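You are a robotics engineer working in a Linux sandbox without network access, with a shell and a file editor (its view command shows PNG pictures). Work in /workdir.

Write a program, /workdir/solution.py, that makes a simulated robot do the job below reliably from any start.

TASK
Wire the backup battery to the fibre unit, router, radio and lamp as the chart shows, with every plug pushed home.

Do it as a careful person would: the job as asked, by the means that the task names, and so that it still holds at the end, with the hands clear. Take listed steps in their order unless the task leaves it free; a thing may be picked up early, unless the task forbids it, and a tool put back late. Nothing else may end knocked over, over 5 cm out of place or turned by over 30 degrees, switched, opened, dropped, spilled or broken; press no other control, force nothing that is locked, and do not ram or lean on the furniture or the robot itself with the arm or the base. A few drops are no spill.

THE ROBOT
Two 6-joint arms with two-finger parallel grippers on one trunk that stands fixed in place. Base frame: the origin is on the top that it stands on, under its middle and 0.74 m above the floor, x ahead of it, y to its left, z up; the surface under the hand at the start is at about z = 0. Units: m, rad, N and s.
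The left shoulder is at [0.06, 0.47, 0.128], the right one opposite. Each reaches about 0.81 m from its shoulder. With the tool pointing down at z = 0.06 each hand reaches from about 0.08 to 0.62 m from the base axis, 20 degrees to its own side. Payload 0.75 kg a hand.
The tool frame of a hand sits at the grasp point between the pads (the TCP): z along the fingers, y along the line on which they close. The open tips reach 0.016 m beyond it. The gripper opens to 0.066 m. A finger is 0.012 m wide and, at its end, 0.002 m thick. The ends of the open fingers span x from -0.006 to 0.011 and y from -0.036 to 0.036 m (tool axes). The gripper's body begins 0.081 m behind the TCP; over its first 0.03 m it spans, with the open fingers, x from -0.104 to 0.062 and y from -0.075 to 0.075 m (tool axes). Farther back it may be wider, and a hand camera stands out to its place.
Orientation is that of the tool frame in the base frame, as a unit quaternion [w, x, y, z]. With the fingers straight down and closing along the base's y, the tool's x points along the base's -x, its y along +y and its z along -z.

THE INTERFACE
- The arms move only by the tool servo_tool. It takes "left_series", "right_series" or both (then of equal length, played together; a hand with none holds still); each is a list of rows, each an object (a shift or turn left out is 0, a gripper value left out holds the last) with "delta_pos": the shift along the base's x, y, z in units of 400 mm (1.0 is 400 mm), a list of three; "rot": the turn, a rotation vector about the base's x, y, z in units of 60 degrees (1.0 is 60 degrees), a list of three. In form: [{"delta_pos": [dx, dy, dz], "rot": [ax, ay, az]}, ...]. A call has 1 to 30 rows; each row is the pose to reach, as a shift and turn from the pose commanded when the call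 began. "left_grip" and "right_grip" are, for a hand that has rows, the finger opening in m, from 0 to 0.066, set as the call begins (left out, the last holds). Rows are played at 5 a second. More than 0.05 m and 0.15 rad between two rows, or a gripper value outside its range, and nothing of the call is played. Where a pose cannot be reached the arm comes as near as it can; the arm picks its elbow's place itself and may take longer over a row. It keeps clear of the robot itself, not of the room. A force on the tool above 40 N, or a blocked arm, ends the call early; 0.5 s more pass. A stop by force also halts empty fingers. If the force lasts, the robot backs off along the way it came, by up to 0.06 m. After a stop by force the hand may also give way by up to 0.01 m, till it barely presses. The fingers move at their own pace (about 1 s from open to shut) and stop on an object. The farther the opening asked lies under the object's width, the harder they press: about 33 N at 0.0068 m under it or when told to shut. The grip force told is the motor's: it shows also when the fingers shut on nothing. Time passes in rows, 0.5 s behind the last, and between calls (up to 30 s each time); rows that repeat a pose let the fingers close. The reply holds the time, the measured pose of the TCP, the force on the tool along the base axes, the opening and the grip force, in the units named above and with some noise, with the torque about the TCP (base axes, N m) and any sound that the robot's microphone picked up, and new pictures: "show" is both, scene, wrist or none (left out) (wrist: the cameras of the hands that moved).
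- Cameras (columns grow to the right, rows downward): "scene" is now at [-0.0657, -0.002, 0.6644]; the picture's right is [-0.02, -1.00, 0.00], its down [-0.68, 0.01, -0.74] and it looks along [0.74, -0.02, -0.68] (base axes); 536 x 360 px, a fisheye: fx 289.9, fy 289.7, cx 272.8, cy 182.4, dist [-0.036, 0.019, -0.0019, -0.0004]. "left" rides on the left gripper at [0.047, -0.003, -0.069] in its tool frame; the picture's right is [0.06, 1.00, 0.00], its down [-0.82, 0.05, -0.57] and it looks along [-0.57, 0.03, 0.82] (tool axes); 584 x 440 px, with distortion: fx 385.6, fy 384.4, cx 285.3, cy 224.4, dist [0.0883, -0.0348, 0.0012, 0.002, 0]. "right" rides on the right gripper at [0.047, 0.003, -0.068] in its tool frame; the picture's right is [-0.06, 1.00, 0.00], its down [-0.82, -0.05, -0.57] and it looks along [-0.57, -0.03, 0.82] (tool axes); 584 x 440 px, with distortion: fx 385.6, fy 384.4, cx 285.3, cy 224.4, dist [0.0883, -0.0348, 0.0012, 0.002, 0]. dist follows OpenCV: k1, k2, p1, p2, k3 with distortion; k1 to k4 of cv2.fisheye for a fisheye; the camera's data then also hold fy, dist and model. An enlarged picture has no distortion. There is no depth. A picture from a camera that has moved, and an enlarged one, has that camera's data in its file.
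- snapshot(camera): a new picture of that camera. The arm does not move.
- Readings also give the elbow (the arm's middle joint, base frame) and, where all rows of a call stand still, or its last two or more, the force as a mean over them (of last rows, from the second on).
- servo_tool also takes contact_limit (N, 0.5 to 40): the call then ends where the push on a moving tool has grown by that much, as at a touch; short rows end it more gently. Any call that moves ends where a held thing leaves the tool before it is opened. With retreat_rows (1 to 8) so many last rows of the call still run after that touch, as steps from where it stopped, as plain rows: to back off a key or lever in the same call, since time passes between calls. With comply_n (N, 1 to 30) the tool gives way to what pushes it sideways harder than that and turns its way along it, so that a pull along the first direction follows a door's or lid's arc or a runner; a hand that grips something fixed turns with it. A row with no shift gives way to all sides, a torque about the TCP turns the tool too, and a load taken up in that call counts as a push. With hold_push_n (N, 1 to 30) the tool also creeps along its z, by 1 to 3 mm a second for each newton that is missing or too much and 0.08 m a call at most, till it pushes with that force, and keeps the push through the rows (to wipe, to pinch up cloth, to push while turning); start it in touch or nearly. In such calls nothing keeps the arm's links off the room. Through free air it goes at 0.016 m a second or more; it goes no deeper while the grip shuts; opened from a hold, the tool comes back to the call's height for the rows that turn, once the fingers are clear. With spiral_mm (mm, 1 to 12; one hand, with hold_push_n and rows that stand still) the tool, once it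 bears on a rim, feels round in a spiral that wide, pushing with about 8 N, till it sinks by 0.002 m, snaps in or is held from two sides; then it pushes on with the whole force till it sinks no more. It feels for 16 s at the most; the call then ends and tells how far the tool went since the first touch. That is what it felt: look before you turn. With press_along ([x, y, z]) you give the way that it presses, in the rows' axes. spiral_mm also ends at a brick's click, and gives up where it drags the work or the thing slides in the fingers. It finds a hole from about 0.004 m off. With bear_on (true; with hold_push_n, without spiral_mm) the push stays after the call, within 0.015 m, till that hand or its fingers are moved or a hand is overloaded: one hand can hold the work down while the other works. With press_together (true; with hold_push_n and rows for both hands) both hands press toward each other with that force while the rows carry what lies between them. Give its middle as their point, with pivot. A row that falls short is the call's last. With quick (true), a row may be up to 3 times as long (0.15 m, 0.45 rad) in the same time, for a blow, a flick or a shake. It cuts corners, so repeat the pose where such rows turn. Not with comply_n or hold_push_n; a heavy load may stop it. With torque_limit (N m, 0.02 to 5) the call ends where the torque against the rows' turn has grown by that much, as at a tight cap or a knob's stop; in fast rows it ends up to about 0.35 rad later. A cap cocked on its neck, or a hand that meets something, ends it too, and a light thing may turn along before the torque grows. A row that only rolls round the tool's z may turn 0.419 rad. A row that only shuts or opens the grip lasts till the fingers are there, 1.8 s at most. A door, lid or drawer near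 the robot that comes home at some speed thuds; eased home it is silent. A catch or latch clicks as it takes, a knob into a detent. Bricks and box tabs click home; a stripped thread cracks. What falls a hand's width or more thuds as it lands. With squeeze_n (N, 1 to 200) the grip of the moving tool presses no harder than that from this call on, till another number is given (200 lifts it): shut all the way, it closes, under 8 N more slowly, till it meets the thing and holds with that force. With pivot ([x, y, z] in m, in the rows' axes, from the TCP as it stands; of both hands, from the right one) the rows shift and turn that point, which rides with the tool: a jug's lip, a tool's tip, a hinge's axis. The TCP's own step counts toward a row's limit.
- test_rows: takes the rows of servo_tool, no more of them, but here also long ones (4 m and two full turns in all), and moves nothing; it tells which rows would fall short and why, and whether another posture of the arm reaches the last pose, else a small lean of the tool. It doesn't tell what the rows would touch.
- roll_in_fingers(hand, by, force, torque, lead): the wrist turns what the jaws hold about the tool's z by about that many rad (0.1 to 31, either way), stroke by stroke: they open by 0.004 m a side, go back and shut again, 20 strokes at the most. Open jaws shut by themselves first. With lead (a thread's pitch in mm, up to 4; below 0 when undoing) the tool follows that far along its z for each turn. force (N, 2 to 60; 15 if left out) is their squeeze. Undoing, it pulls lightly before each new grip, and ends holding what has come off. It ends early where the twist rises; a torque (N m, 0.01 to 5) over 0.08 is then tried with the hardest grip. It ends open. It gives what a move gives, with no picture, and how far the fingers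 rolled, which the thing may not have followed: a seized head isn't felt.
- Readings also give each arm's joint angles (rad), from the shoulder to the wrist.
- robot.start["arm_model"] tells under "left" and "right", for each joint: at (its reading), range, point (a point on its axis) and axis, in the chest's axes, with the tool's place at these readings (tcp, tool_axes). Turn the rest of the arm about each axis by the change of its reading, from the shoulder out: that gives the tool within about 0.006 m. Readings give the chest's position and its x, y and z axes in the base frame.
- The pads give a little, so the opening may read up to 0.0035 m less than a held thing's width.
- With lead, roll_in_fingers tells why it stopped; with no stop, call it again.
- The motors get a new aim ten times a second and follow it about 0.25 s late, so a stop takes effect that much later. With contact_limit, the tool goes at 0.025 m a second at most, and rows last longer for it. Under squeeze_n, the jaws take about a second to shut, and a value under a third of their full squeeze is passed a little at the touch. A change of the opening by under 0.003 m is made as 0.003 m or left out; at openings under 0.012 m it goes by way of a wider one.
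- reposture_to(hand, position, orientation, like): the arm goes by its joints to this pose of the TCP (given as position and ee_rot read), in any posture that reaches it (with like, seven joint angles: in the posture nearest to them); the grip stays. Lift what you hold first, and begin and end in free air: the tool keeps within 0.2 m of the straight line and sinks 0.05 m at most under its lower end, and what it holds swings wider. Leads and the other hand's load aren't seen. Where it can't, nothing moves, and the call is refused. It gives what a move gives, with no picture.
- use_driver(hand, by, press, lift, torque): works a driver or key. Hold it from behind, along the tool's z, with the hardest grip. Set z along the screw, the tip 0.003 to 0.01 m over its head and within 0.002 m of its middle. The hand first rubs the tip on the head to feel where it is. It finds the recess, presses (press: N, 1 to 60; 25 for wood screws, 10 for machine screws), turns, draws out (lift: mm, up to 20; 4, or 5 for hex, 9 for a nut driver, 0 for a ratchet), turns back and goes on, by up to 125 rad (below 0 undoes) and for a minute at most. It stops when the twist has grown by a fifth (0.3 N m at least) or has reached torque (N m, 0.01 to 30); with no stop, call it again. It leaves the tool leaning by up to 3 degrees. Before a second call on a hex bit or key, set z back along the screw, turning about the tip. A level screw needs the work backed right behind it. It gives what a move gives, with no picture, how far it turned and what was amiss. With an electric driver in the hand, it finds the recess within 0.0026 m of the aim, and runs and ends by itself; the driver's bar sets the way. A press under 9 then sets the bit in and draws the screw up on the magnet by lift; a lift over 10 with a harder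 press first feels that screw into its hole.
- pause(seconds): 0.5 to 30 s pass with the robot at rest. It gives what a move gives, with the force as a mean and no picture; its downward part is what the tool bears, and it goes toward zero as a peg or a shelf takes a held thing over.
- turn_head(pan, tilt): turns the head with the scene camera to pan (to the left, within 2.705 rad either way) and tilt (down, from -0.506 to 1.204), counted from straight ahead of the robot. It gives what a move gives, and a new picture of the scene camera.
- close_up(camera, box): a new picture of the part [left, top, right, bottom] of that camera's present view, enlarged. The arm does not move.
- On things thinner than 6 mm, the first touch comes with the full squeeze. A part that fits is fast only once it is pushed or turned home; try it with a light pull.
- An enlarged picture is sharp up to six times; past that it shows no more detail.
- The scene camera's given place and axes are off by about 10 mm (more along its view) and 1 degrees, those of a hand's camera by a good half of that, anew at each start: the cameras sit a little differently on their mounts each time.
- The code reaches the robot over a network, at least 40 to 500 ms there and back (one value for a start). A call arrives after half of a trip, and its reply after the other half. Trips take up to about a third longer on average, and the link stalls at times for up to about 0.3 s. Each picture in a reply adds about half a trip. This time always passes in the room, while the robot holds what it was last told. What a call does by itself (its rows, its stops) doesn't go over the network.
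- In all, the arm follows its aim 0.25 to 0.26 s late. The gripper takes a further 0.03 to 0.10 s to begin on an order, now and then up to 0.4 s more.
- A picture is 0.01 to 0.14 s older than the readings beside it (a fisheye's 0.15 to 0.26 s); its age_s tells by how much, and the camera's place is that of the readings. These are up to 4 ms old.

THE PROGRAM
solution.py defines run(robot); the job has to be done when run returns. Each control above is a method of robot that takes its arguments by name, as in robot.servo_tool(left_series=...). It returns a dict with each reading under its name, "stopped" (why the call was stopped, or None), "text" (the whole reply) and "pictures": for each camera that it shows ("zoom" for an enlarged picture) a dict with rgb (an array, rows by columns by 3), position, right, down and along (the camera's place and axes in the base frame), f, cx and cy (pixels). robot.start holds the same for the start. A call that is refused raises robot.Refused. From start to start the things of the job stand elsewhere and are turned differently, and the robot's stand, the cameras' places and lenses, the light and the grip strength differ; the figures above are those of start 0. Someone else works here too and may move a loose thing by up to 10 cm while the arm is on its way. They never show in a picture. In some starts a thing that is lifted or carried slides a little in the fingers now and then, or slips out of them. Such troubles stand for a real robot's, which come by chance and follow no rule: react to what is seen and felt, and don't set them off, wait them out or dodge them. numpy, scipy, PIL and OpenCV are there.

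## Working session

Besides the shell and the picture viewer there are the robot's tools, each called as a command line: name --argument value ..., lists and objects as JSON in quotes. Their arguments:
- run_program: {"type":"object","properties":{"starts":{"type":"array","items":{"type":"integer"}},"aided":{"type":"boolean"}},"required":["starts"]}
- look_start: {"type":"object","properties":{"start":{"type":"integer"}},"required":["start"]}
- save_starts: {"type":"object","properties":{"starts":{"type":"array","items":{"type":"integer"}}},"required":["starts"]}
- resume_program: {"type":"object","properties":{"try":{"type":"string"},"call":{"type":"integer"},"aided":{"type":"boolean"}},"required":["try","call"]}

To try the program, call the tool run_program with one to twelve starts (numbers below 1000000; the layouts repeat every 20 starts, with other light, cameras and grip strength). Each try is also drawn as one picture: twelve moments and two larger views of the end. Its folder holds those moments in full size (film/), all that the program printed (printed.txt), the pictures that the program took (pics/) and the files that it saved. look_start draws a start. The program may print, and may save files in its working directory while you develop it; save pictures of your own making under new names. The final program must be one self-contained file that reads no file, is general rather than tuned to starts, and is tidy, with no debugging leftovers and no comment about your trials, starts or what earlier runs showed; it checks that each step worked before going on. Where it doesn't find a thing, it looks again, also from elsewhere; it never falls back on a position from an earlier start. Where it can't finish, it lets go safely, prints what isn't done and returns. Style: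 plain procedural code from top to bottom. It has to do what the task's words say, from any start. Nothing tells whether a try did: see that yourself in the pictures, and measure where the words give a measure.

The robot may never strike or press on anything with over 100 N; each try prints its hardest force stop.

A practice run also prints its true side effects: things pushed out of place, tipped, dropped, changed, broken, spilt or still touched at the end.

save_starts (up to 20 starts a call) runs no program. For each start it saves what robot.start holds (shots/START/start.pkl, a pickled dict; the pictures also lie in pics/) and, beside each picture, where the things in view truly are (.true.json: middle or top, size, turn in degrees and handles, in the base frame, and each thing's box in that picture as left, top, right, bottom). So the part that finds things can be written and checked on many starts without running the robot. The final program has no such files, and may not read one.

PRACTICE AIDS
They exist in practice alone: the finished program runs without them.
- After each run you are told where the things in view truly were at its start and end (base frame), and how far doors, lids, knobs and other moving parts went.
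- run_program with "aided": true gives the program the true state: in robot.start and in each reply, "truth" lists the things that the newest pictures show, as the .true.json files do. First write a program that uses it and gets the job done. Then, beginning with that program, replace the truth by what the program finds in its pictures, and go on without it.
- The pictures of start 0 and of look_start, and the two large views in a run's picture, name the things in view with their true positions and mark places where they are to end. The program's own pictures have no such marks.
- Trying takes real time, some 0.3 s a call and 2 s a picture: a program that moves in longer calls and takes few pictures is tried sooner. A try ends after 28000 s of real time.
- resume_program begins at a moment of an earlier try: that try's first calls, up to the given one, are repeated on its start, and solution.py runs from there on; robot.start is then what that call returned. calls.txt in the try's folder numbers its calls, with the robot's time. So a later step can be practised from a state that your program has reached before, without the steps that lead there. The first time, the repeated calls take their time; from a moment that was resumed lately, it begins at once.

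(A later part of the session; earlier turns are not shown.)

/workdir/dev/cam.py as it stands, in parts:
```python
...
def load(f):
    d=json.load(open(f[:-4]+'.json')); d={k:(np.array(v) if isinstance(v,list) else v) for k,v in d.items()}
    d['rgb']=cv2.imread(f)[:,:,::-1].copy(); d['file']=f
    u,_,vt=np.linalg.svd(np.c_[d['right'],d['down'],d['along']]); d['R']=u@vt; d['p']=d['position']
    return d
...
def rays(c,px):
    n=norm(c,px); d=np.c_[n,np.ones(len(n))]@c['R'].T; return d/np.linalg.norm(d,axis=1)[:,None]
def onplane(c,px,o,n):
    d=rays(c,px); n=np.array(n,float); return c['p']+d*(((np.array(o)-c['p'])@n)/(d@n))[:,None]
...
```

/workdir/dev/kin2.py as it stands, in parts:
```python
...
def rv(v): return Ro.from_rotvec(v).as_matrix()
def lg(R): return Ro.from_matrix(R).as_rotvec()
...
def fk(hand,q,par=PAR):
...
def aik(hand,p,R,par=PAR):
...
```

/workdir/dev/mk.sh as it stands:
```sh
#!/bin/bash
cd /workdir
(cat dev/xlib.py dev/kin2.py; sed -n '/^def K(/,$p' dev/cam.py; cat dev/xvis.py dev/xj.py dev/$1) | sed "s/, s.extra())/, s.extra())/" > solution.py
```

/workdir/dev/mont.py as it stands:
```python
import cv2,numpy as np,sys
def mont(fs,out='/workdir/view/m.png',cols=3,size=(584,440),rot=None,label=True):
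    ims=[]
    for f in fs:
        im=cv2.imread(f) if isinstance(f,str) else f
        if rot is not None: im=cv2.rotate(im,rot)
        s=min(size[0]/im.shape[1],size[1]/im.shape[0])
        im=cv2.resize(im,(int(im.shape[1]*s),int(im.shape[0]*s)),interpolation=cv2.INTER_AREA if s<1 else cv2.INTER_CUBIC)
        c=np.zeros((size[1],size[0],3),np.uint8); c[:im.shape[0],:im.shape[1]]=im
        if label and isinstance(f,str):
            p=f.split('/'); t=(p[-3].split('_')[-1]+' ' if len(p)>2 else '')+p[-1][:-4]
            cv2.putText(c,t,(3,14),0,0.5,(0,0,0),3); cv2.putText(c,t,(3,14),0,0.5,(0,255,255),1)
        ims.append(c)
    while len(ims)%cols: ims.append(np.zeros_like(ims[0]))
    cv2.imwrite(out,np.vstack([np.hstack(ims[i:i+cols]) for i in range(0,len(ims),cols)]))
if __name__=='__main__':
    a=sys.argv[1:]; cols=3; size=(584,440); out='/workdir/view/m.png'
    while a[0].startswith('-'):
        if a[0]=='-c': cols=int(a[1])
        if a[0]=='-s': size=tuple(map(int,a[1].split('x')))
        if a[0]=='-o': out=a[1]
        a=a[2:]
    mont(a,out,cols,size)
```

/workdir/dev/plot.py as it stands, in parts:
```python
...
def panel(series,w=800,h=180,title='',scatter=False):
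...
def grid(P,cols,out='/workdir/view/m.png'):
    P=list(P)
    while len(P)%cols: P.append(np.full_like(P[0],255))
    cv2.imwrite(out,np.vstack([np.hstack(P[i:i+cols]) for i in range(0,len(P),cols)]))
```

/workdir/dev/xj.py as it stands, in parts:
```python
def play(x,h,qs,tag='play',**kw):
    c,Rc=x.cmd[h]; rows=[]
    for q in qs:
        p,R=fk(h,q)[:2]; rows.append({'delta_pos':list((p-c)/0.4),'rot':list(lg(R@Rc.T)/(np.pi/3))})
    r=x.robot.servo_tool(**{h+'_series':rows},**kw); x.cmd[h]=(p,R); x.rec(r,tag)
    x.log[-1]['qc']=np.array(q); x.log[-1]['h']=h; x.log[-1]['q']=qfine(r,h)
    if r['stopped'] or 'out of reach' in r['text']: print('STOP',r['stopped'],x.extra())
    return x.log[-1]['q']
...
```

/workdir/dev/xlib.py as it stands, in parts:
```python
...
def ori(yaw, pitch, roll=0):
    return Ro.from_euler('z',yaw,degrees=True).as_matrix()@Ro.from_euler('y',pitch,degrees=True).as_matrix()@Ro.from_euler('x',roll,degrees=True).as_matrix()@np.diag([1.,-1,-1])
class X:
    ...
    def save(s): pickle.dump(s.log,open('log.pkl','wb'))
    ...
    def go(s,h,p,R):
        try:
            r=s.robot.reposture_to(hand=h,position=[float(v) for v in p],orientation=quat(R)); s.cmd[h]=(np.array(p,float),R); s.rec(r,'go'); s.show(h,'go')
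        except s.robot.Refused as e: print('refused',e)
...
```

run_program --starts '[0,3,5]' --aided true

```text
start 0: the program ran to its end; ended at 267 s after 126 calls; force stops 0; side effects: none; picture: runs/017_start0/film.png
truly, at the start (base frame, m): yellow lead middle [0.447, -0.094, 0.003]; yellow round plug middle [0.478, 0.149, 0.006], turned 7.0 degrees; yellow round plug middle [0.386, -0.333, 0.006], turned 170.0 degrees; blue lead middle [0.4, -0.004, 0.004]; blue round plug middle [0.407, 0.242, 0.006], turned 3.0 degrees; blue round plug middle [0.424, -0.248, 0.006], turned -162.0 degrees; white lead middle [0.516, -0.017, 0.003]; white flat plug middle [0.485, -0.26, 0.005], turned 173.0 degrees; white small flat plug middle [0.548, 0.226, 0.005], turned -7.0 degrees; orange lead middle [0.457, 0.096, 0.003]; orange flat plug middle [0.377, -0.128, 0.005], turned 148.0 degrees
truly, at the end (base frame, m): yellow lead middle [0.447, -0.094, 0.003]; yellow round plug middle [0.478, 0.149, 0.006], turned 7.0 degrees; yellow round plug middle [0.386, -0.333, 0.006], turned 170.0 degrees; blue lead middle [0.4, -0.004, 0.004]; blue round plug middle [0.407, 0.242, 0.006], turned 3.0 degrees; blue round plug middle [0.424, -0.248, 0.006], turned -162.0 degrees; white lead middle [0.516, -0.017, 0.003]; white flat plug middle [0.485, -0.26, 0.005], turned 173.0 degrees; white small flat plug middle [0.548, 0.226, 0.005], turned -7.0 degrees; orange lead middle [0.457, 0.096, 0.003]; orange flat plug middle [0.377, -0.128, 0.005], turned 148.0 degrees
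go left t 1.6 p [401.4 348.4 241.2] cmd-p [-1.4  1.6  8.8] rot [-0.5 -1.4 -0.2] F [9.3, -2.9, 3.3] M [0.06, 0.2, 0.0] op 0.066 0.1  
go right t 3.2 p [ 402.  -349.4  241.3] cmd-p [-2.  -0.6  8.7] rot [ 0.6 -1.4  0.1] F [10.7, 4.8, 4.4] M [-0.19, 0.19, -0.04] op 0.066 0.0  
go left t 5.2 p [437.3 302.2 194.3] cmd-p [ 2.7 -2.2  5.7] rot [-0.6 -1.4 -0.5] F [-8.0, 4.3, -2.4] M [0.08, 0.25, 0.01] op 0.066 0.0  
go left t 7.2 p [419.8 339.4  98.3] cmd-p [0.2 0.6 1.7] rot [-0.2 -0.   0. ] F [0.3, 0.1, 2.8] M [0.11, 0.01, -0.02] op 0.066 0.1  
go left t 38.9 p [414.9 191.5  93.9] cmd-p [ 5.1 -1.5  6.1] rot [-0.7 -0.9  0.5] F [-8.3, 5.3, 0.0] M [0.15, 0.18, -0.04] op 0.066 0.0  
go left t 70.8 p [408.6  81.4 112.8] cmd-p [ 1.4 -1.4  7.2] rot [-0.8 -0.6  0.2] F [-11.0, 10.4, -2.8] M [-0.13, -0.24, 0.01] op 0.066 0.1  
go left t 102.4 p [519.6 253.7  81.5] cmd-p [ 0.4 -3.7 18.5] rot [-0.8 -2.1 -0.5] F [15.6, -6.5, -0.4] M [0.02, 0.2, 0.0] op 0.066 0.0  
go left t 134.8 p [442.1 298.3 187.9] cmd-p [-2.1  1.7 12.1] rot [-0.6 -1.2  0.3] F [11.1, -5.3, 0.2] M [-0.17, -0.22, -0.02] op 0.066 0.1  
go right t 136.8 p [ 437.1 -302.4  193.5] cmd-p [2.9 2.4 6.5] rot [ 0.6 -1.1  0.3] F [-9.5, -4.3, -2.6] M [-0.01, -0.04, 0.03] op 0.066 0.0  
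go right t 138.8 p [ 420.8 -339.5   98.3] cmd-p [-0.8 -0.5  1.7] rot [ 0.4 -0.   0.1] F [0.7, 0.2, 2.7] M [-0.02, -0.29, 0.01] op 0.066 0.0  
go right t 170.6 p [ 415.  -192.    93.9] cmd-p [5.  2.  6.1] rot [ 0.9 -1.1 -0.4] F [-11.1, -7.0, -0.6] M [-0.18, 0.23, 0.06] op 0.066 0.1  
go right t 202.6 p [408.  -82.2 112.5] cmd-p [2.  2.2 7.5] rot [ 0.7 -0.6 -0.1] F [-12.8, -14.0, -3.6] M [0.21, -0.19, 0.01] op 0.066 0.0  
go right t 234.2 p [ 519.1 -253.4   81.8] cmd-p [ 0.9  3.4 18.2] rot [ 0.9 -2.2  0.6] F [16.5, 7.9, -0.9] M [-0.04, 0.25, -0.05] op 0.066 0.1  
go right t 266.6 p [ 442.2 -298.2  187.2] cmd-p [-2.2 -1.8 12.8] rot [ 0.6 -1.4 -0.3] F [11.9, 5.6, 1.5] M [0.09, -0.22, 0.03] op 0.066 0.0

start 3: the program ran to its end; ended at 257 s after 126 calls; force stops 0; side effects: none; picture: runs/017_start3/film.png
truly, at the start (base frame, m): yellow lead middle [0.427, -0.039, 0.003]; yellow round plug middle [0.381, 0.201, 0.006], turned 11.0 degrees; blue lead middle [0.526, 0.119, 0.003]; blue round plug middle [0.542, 0.364, 0.006], turned -5.0 degrees; blue round plug middle [0.504, -0.125, 0.006], turned 172.0 degrees; white lead middle [0.49, -0.087, 0.002]; white flat plug middle [0.428, -0.321, 0.005], turned 163.0 degrees; white small flat plug middle [0.576, 0.135, 0.005], turned -22.0 degrees; orange lead middle [0.448, 0.103, 0.003]; orange flat plug middle [0.468, -0.141, 0.005], turned -175.0 degrees; orange round plug middle [0.427, 0.348, 0.006], turned 5.0 degrees
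truly, at the end (base frame, m): yellow lead middle [0.427, -0.039, 0.003]; yellow round plug middle [0.381, 0.201, 0.006], turned 11.0 degrees; yellow round plug middle [0.477, -0.28, 0.007], turned -169.0 degrees; blue lead middle [0.526, 0.119, 0.003]; blue round plug middle [0.542, 0.364, 0.006], turned -5.0 degrees; blue round plug middle [0.504, -0.125, 0.006], turned 172.0 degrees; white lead middle [0.49, -0.087, 0.002]; white flat plug middle [0.428, -0.321, 0.005], turned 163.0 degrees; white small flat plug middle [0.576, 0.135, 0.005], turned -22.0 degrees; orange lead middle [0.448, 0.103, 0.003]; orange flat plug middle [0.468, -0.141, 0.005], turned -175.0 degrees; orange round plug middle [0.427, 0.348, 0.006], turned 5.0 degrees
go left t 1.4 p [401.4 348.7 240.9] cmd-p [-1.4  1.3  9.1] rot [-0.6 -1.6 -0. ] F [10.0, -3.4, 5.0] M [0.03, 0.21, 0.02] op 0.066 0.0  
go right t 3.0 p [ 401.9 -349.2  241.4] cmd-p [-1.9 -0.8  8.6] rot [ 0.5 -1.4  0.1] F [10.3, 3.1, 4.2] M [-0.13, 0.28, -0.01] op 0.066 0.0  
go left t 4.8 p [437.  302.5 194.2] cmd-p [ 3.  -2.5  5.8] rot [-0.6 -1.2 -0.3] F [-8.0, 4.5, -3.0] M [0.0, 0.33, 0.0] op 0.066 0.1  
go left t 6.8 p [420.5 339.9  97.5] cmd-p [-0.5  0.1  2.5] rot [-0.3 -0.   0.1] F [-0.6, -0.2, 1.4] M [-0.02, -0.22, 0.02] op 0.066 0.0  
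go left t 37.4 p [414.8 191.8  93.5] cmd-p [ 5.2 -1.8  6.5] rot [-1.  -1.1  0.3] F [-8.4, 5.6, -0.1] M [0.19, 0.25, -0.04] op 0.066 0.0  
go left t 68.1 p [408.6  81.7 112. ] cmd-p [ 1.4 -1.7  8. ] rot [-0.7 -0.6  0.3] F [-12.5, 12.5, -2.9] M [-0.13, -0.28, 0.01] op 0.066 0.0  
go left t 98.6 p [519.3 253.1  81.4] cmd-p [ 0.7 -3.1 18.6] rot [-0.6 -2.4 -0.6] F [15.8, -6.9, 0.4] M [0.02, 0.23, 0.04] op 0.066 0.0  
go left t 129.9 p [441.7 298.1 187.6] cmd-p [-1.7  1.9 12.4] rot [-0.6 -1.4  0.4] F [11.9, -5.6, 1.6] M [-0.17, -0.16, -0.06] op 0.066 0.0  
go right t 131.8 p [ 437.2 -302.   193.8] cmd-p [2.8 2.  6.2] rot [ 0.3 -1.   0.2] F [-8.3, -3.1, -1.5] M [-0.14, 0.32, -0.02] op 0.066 0.1  
go right t 133.8 p [ 419.5 -339.9   98. ] cmd-p [ 0.5 -0.1  2. ] rot [ 0.2 -0.   0.1] F [-0.8, 0.9, 3.8] M [-0.05, -0.06, 0.0] op 0.066 0.0  
go right t 164.4 p [ 415.  -191.3   94.1] cmd-p [5.  1.3 5.9] rot [ 0.9 -1.1 -0.6] F [-8.2, -5.0, 0.6] M [-0.19, 0.26, 0.07] op 0.066 0.1  
go right t 195.2 p [407.8 -81.4 112.4] cmd-p [2.2 1.4 7.6] rot [ 1.  -0.6 -0.2] F [-11.6, -11.6, -2.8] M [0.21, -0.23, -0.01] op 0.066 0.1  
go right t 225.7 p [ 519.1 -253.2   82.2] cmd-p [ 0.9  3.2 17.8] rot [ 0.9 -1.9  0.6] F [14.7, 6.5, 0.9] M [-0.03, 0.28, 0.01] op 0.066 0.1  
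go right t 257.0 p [ 442.3 -298.6  187.9] cmd-p [-2.3 -1.4 12.1] rot [ 0.6 -1.4 -0.2] F [10.3, 4.7, -0.2] M [0.18, -0.22, -0.02] op 0.066 0.1

start 5: the program ran to its end; ended at 284 s after 126 calls; force stops 0; side effects: none; picture: runs/017_start5/film.png
truly, at the start (base frame, m): yellow lead middle [0.406, -0.082, 0.003]; yellow round plug middle [0.427, 0.163, 0.006], turned -6.0 degrees; yellow round plug middle [0.379, -0.325, 0.006], turned 175.0 degrees; blue lead middle [0.394, -0.098, 0.003]; blue round plug middle [0.341, 0.13, 0.006], turned -3.0 degrees; blue round plug middle [0.44, -0.325, 0.006], turned 173.0 degrees; white lead middle [0.485, 0.011, 0.003]; white flat plug middle [0.498, -0.235, 0.005], turned -177.0 degrees; white small flat plug middle [0.471, 0.254, 0.005], turned 3.0 degrees; orange lead middle [0.36, 0.006, 0.003]; orange flat plug middle [0.332, -0.239, 0.005], turned 176.0 degrees; orange round plug middle [0.361, 0.251, 0.006], turned 10.0 degrees
truly, at the end (base frame, m): yellow lead middle [0.406, -0.082, 0.003]; yellow round plug middle [0.427, 0.163, 0.006], turned -6.0 degrees; yellow round plug middle [0.379, -0.325, 0.006], turned 175.0 degrees; blue lead middle [0.394, -0.098, 0.003]; blue round plug middle [0.341, 0.13, 0.006], turned -3.0 degrees; blue round plug middle [0.44, -0.325, 0.006], turned 173.0 degrees; white lead middle [0.485, 0.011, 0.003]; white flat plug middle [0.498, -0.235, 0.005], turned -177.0 degrees; white small flat plug middle [0.471, 0.254, 0.005], turned 3.0 degrees; orange lead middle [0.36, 0.006, 0.003]; orange flat plug middle [0.332, -0.239, 0.005], turned 176.0 degrees; orange round plug middle [0.361, 0.251, 0.006], turned 10.0 degrees
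go left t 1.8 p [401.4 348.5 241.4] cmd-p [-1.4  1.5  8.6] rot [-0.6 -1.5 -0.1] F [10.2, -4.6, 4.0] M [0.04, 0.27, 0.02] op 0.0659 0.1  
go right t 3.5 p [ 402.2 -348.7  241.2] cmd-p [-2.2 -1.3  8.8] rot [ 0.3 -1.6  0.2] F [10.9, 4.0, 4.4] M [-0.03, 0.3, 0.01] op 0.0659 0.2  
go left t 5.6 p [436.6 302.3 193.9] cmd-p [ 3.4 -2.3  6.1] rot [-0.6 -1.3 -0.3] F [-9.3, 4.3, -2.7] M [0.13, 0.3, 0.03] op 0.0659 0.1  
go left t 7.8 p [420.7 339.9  97.6] cmd-p [-0.7  0.1  2.4] rot [-0.   0.1 -0.1] F [-0.6, 0.6, 3.0] M [0.0, -0.35, -0.02] op 0.0659 0.1  
go left t 41.5 p [414.7 191.2  94. ] cmd-p [ 5.3 -1.2  6. ] rot [-0.9 -1.   0.4] F [-8.5, 6.9, 0.2] M [0.16, 0.24, -0.04] op 0.0659 0.0  
go left t 75.3 p [407.9  81.9 112.2] cmd-p [ 2.1 -1.9  7.8] rot [-0.7 -0.6  0.2] F [-12.6, 13.1, -3.5] M [-0.09, -0.18, 0.02] op 0.0659 0.0  
go left t 109.1 p [519.3 253.   81.3] cmd-p [ 0.7 -3.  18.7] rot [-0.9 -2.3 -0.7] F [17.2, -8.4, 0.1] M [0.0, 0.26, 0.01] op 0.0659 0.1  
go left t 143.5 p [441.6 298.1 187.8] cmd-p [-1.6  1.9 12.2] rot [-0.6 -1.3  0.5] F [9.1, -3.4, 0.3] M [-0.05, -0.27, 0.04] op 0.0659 0.1  
go right t 145.6 p [ 436.6 -303.1  193.3] cmd-p [3.4 3.1 6.7] rot [ 0.6 -1.3  0.6] F [-11.1, -5.0, -3.5] M [-0.19, 0.26, -0.02] op 0.0659 0.1  
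go right t 147.8 p [ 420.8 -339.4   98.5] cmd-p [-0.8 -0.6  1.5] rot [0.1 0.2 0.1] F [0.6, 0.5, 2.4] M [-0.02, -0.25, 0.01] op 0.0659 0.0  
go right t 181.6 p [ 414.3 -191.9   93.8] cmd-p [5.7 1.9 6.2] rot [ 0.6 -1.1 -0.4] F [-9.4, -6.6, -0.9] M [-0.17, 0.22, 0.01] op 0.0659 0.1  
go right t 215.4 p [408.2 -81.6 111.8] cmd-p [1.8 1.6 8.2] rot [ 0.8 -0.7 -0.2] F [-13.6, -14.0, -4.1] M [0.2, -0.19, -0.01] op 0.0659 0.1  
go right t 249.1 p [ 519.7 -253.6   82.2] cmd-p [ 0.3  3.6 17.8] rot [ 1.  -2.1  0.6] F [16.8, 6.7, 0.6] M [-0.08, 0.26, -0.04] op 0.0659 0.1  
go right t 283.6 p [ 442.  -297.7  188.1] cmd-p [-2.  -2.3 11.9] rot [ 0.5 -1.1 -0.4] F [11.8, 5.7, 1.8] M [0.14, -0.17, 0.01] op 0.0659 0.1
```

```bash
cd /workdir; cat > dev/a7.py <<'E'
import pickle,sys,numpy as np
sys.path.insert(0,'/workdir/dev')
from kin2 import *
from plot import *
np.set_printoptions(precision=1,suppress=True,linewidth=220)
P=[]
for j in range(6):
  for h in ('left','right'):
    S=[]
    for s in (0,3,5):
        L=[d for d in pickle.load(open(f'runs/017_start{s}/log.pkl','rb')) if d.get('h')==h]
        S.append([(d['qc']-d['q'])[j]*1000 for d in L])
    P.append(panel(S,w=950,h=190,title=f'{h} q{j+1} cmd-meas: per posture band+,band-,band+,8 steps,pause,2 dither'))
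grid(P,2)
print([d['qc'] for d in L if d['tag']=='band-1'])
E
python dev/a7.py
```

```text
[array([ 0.3,  0.4,  1.5,  0.1,  1.6, -2.9]), array([ 0.6,  0.5,  1.3,  0.1,  1.5, -2.5]), array([ 0.8,  0.7,  0.8,  0.1,  1.7, -2.3]), array([ 0.4,  0.6,  1.2,  0. ,  1.4, -2.7])]
```

View /workdir/view/m.png

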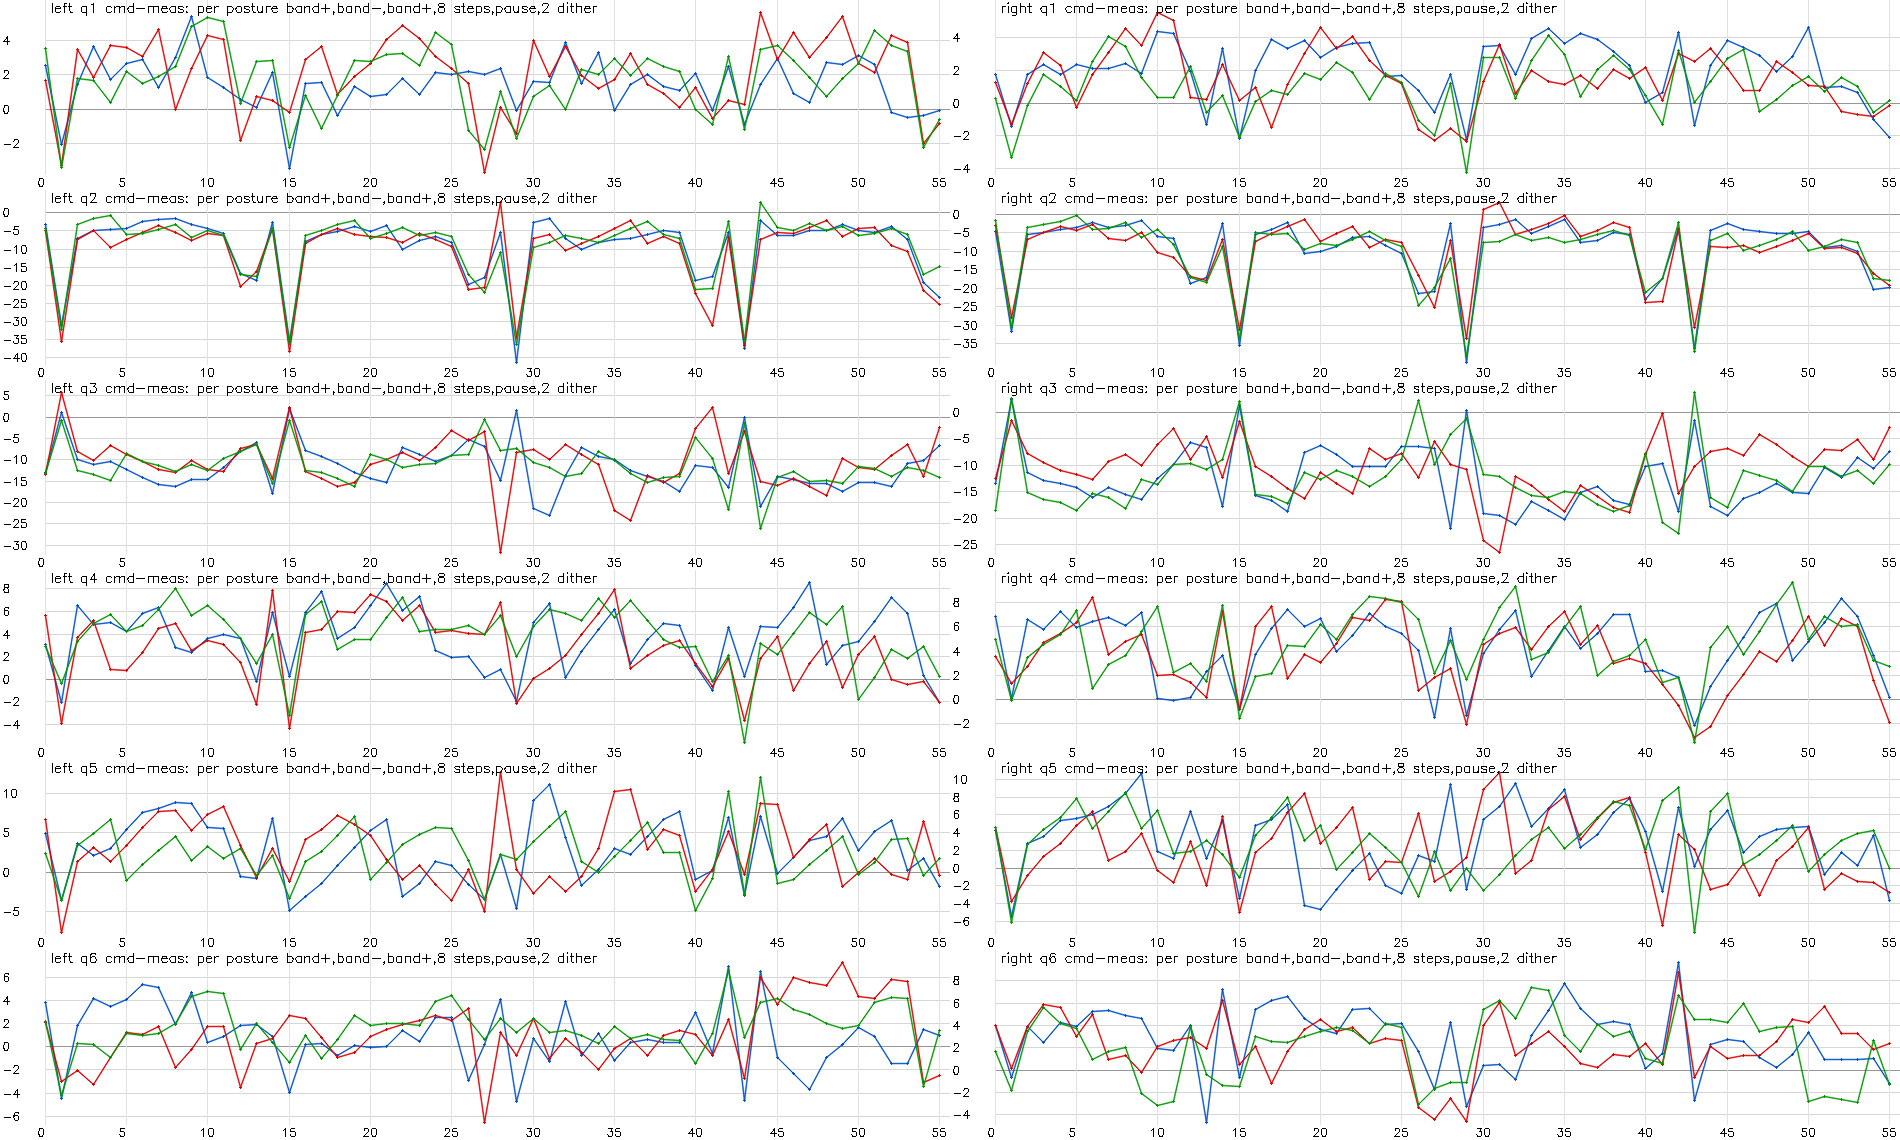

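```bash
cd /workdir; cat > dev/e9.py <<'E'
def run(robot):
    x=X(robot); x.show=lambda *a:None
    for h,s in (('left',1),('right',-1)):
        x.go(h,(0.40,0.35*s,0.25),ori(180,0))
    h='left'
    x.go(h,(0.44,0.3,0.2),ori(90,0))
    p=np.array((0.41,0.10,0.10)); R=ori(0,10); q0=aik(h,p,R); x.go(h,p,R)
    Q=lambda d,w=(0,0,0): aik(h,p+np.array(d)/1000,rv(np.array(w,float))@R)
    for k in range(10): play(x,h,[q0]*2,'A')
    for k in range(10): play(x,h,[Q((8,0,0)),Q((8,0,0)),Q((4,0,0)),q0,q0],'B')
    for k in range(10): play(x,h,[Q((0,0,0),(0,0,0.1)),q0],'C')
    for k in range(10): play(x,h,[Q((10,0,0)),Q((10,0,0)),q0],'D')
    for k in range(20): play(x,h,[Q((-0.4*k,0,0))],'E')
    for k in range(20): play(x,h,[Q((-0.4*k,0,0),(0,0,0.06)),Q((-0.4*k,0,0))],'F')
    for k in range(20): play(x,h,[Q((0,0,-0.4*k))],'G')
    x.save()
E
bash dev/mk.sh e9.py; cat > dev/a8.py <<'E'
import pickle,sys,numpy as np
sys.path.insert(0,'/workdir/dev')
from kin2 import *
from plot import *
L=[d for d in pickle.load(open(sys.argv[1]+'/log.pkl','rb')) if d.get('h')]
h=L[0]['h']
E=[];
for d in L:
    p,R=fk(h,d['qc'])[:2]; pm,Rm=fk(h,d['q'])[:2]
    E.append(np.r_[(pm-p)*1000,lg(Rm@R.T)*1000,(d['q']-d['qc'])*1000,np.array(d[h+'_contact_force'])])
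E=np.array(E)
N='ex ey ez rx ry rz q1 q2 q3 q4 q5 q6 Fx Fy Fz'.split()
grid([panel([E[:,i]],w=640,h=190,title=N[i]) for i in range(15)],3)
E
```

```text
(no output)
```

run_program --starts '[0]' --aided true

```text
start 0: the program ran to its end; ended at 112 s after 104 calls; force stops 0; side effects: none; picture: runs/018_start0/film.png
truly, at the start (base frame, m): yellow lead middle [0.447, -0.094, 0.003]; yellow round plug middle [0.478, 0.149, 0.006], turned 7.0 degrees; yellow round plug middle [0.386, -0.333, 0.006], turned 170.0 degrees; blue lead middle [0.4, -0.004, 0.004]; blue round plug middle [0.407, 0.242, 0.006], turned 3.0 degrees; blue round plug middle [0.424, -0.248, 0.006], turned -162.0 degrees; white lead middle [0.516, -0.017, 0.003]; white flat plug middle [0.485, -0.26, 0.005], turned 173.0 degrees; white small flat plug middle [0.548, 0.226, 0.005], turned -7.0 degrees; orange lead middle [0.457, 0.096, 0.003]; orange flat plug middle [0.377, -0.128, 0.005], turned 148.0 degrees
truly, at the end (base frame, m): yellow lead middle [0.447, -0.094, 0.003]; yellow round plug middle [0.478, 0.149, 0.006], turned 7.0 degrees; yellow round plug middle [0.386, -0.333, 0.006], turned 170.0 degrees; blue lead middle [0.4, -0.004, 0.004]; blue round plug middle [0.407, 0.242, 0.006], turned 3.0 degrees; blue round plug middle [0.424, -0.248, 0.006], turned -162.0 degrees; white lead middle [0.516, -0.017, 0.003]; white flat plug middle [0.485, -0.26, 0.005], turned 173.0 degrees; white small flat plug middle [0.548, 0.226, 0.005], turned -7.0 degrees; orange lead middle [0.457, 0.096, 0.003]; orange flat plug middle [0.377, -0.128, 0.005], turned 148.0 degrees
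```

```bash
cd /workdir; python dev/a8.py runs/018_start0
```

```text
(no output)
```

View /workdir/view/m.png

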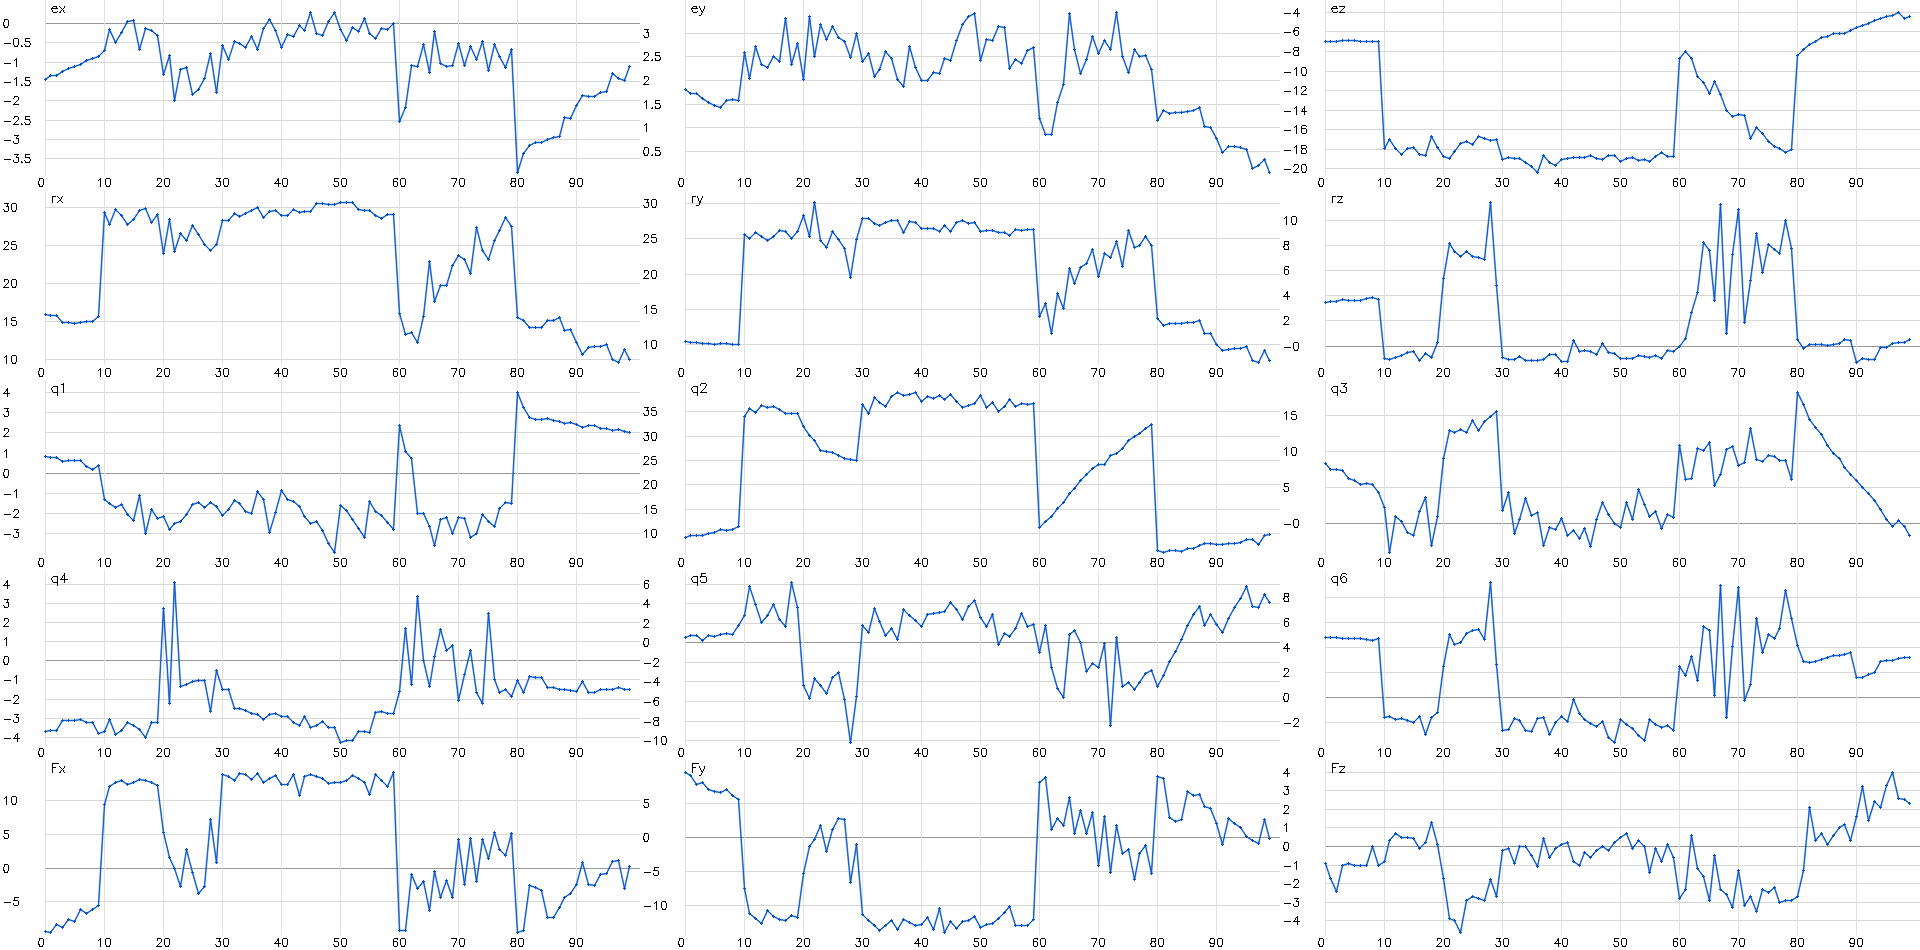

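```bash
cd /workdir; ls runs/004_start0/pics/*.png | tr '\n' ' '; python dev/mont.py -c 4 -s 480x362 $(ls runs/004_start0/pics/*.png | sed -n 1,12p)
```

```text
runs/004_start0/pics/000_left.png runs/004_start0/pics/000_right.png runs/004_start0/pics/000_scene.png runs/004_start0/pics/005_left.png runs/004_start0/pics/007_right.png runs/004_start0/pics/011_right.png 
```

View /workdir/view/m.png

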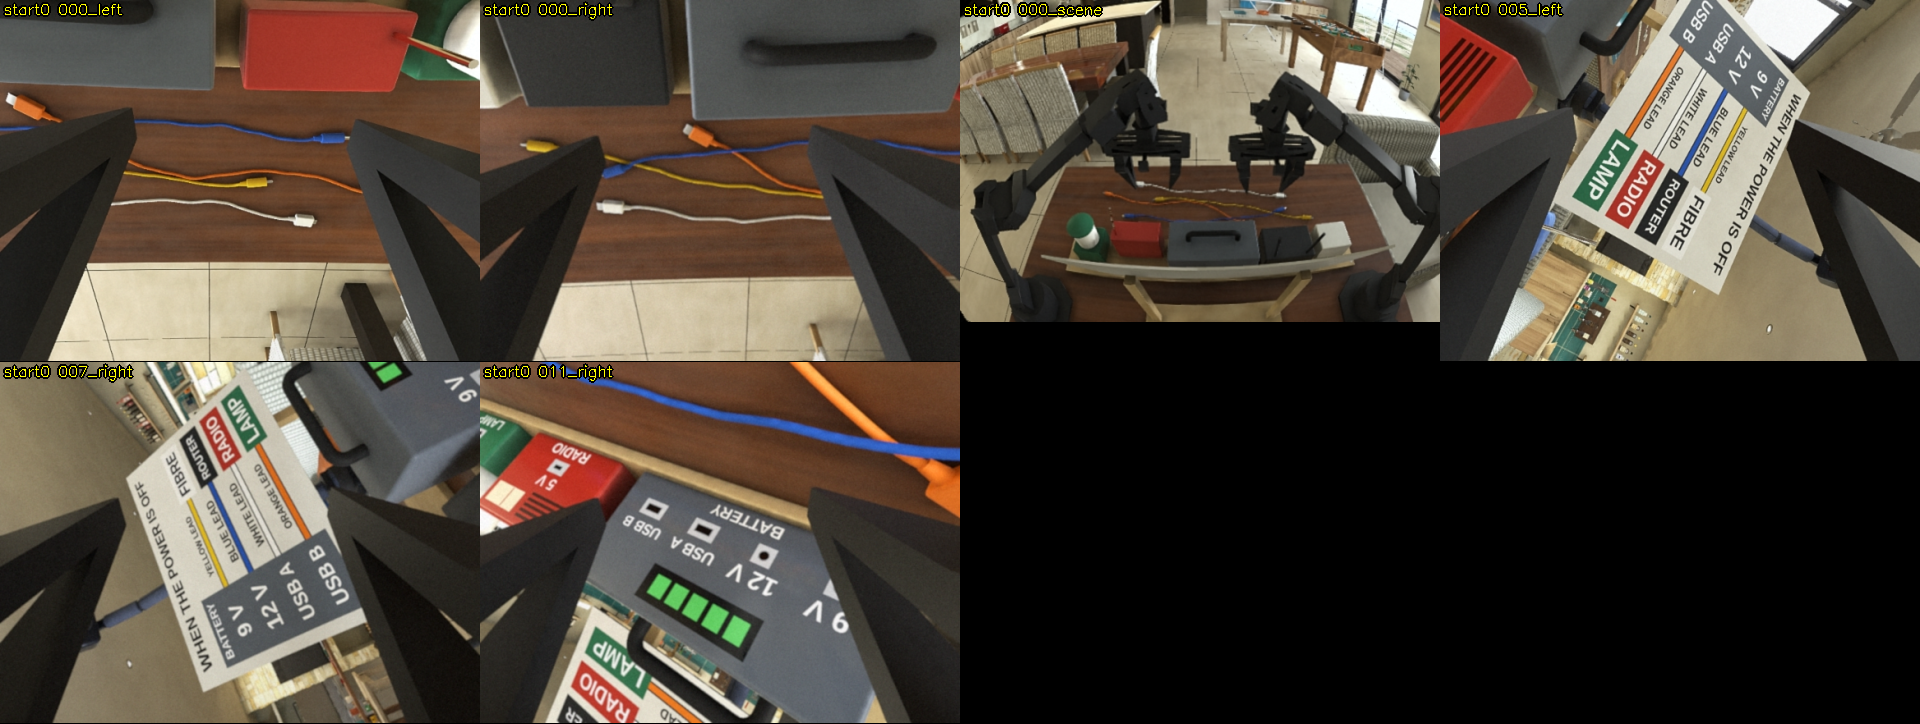

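```bash
cd /workdir; python - <<'E'
import sys; sys.path.insert(0,'/workdir/dev')
from cam import *
np.set_printoptions(precision=3,suppress=True)
a=load('runs/004_start0/pics/005_left.png'); b=load('runs/004_start0/pics/007_right.png'); s=load('runs/004_start0/pics/000_scene.png')
k=584/480
def tri(*L):
    A=np.zeros((3,3));B=np.zeros(3)
    for c,px in L:
        d=rays(c,[px])[0]; M=np.eye(3)-np.outer(d,d); A+=M;B+=M@c['p']
    return np.linalg.solve(A,B)
print('top left(+y)',tri((a,np.array([1718-1440,293])*k),(b,np.array([126,477-362])*k)))
print('top right(-y)',tri((a,np.array([1810-1440,95])*k),(b,np.array([202,690-362])*k)))
print('bottom +y',tri((a,np.array([1555-1440,205])*k),(b,np.array([240,372-362])*k)))
print(onplane(s,[[92,286],[486,275]],[0,0,0.4],[0,0,1]),onplane(s,[[92,286],[486,275]],[0,0,0.42],[0,0,1]))
E
python dev/mont.py -c 4 -s 480x322 shots/[0-9]/pics/000_scene.png
```

```text
top left(+y) [0.1   0.157 0.388]
top right(-y) [ 0.115 -0.205  0.398]
bottom +y [0.143 0.168 0.143]
[[ 0.053  0.2    0.4  ]
 [ 0.049 -0.265  0.4  ]] [[ 0.044  0.184  0.42 ]
 [ 0.041 -0.245  0.42 ]]
```

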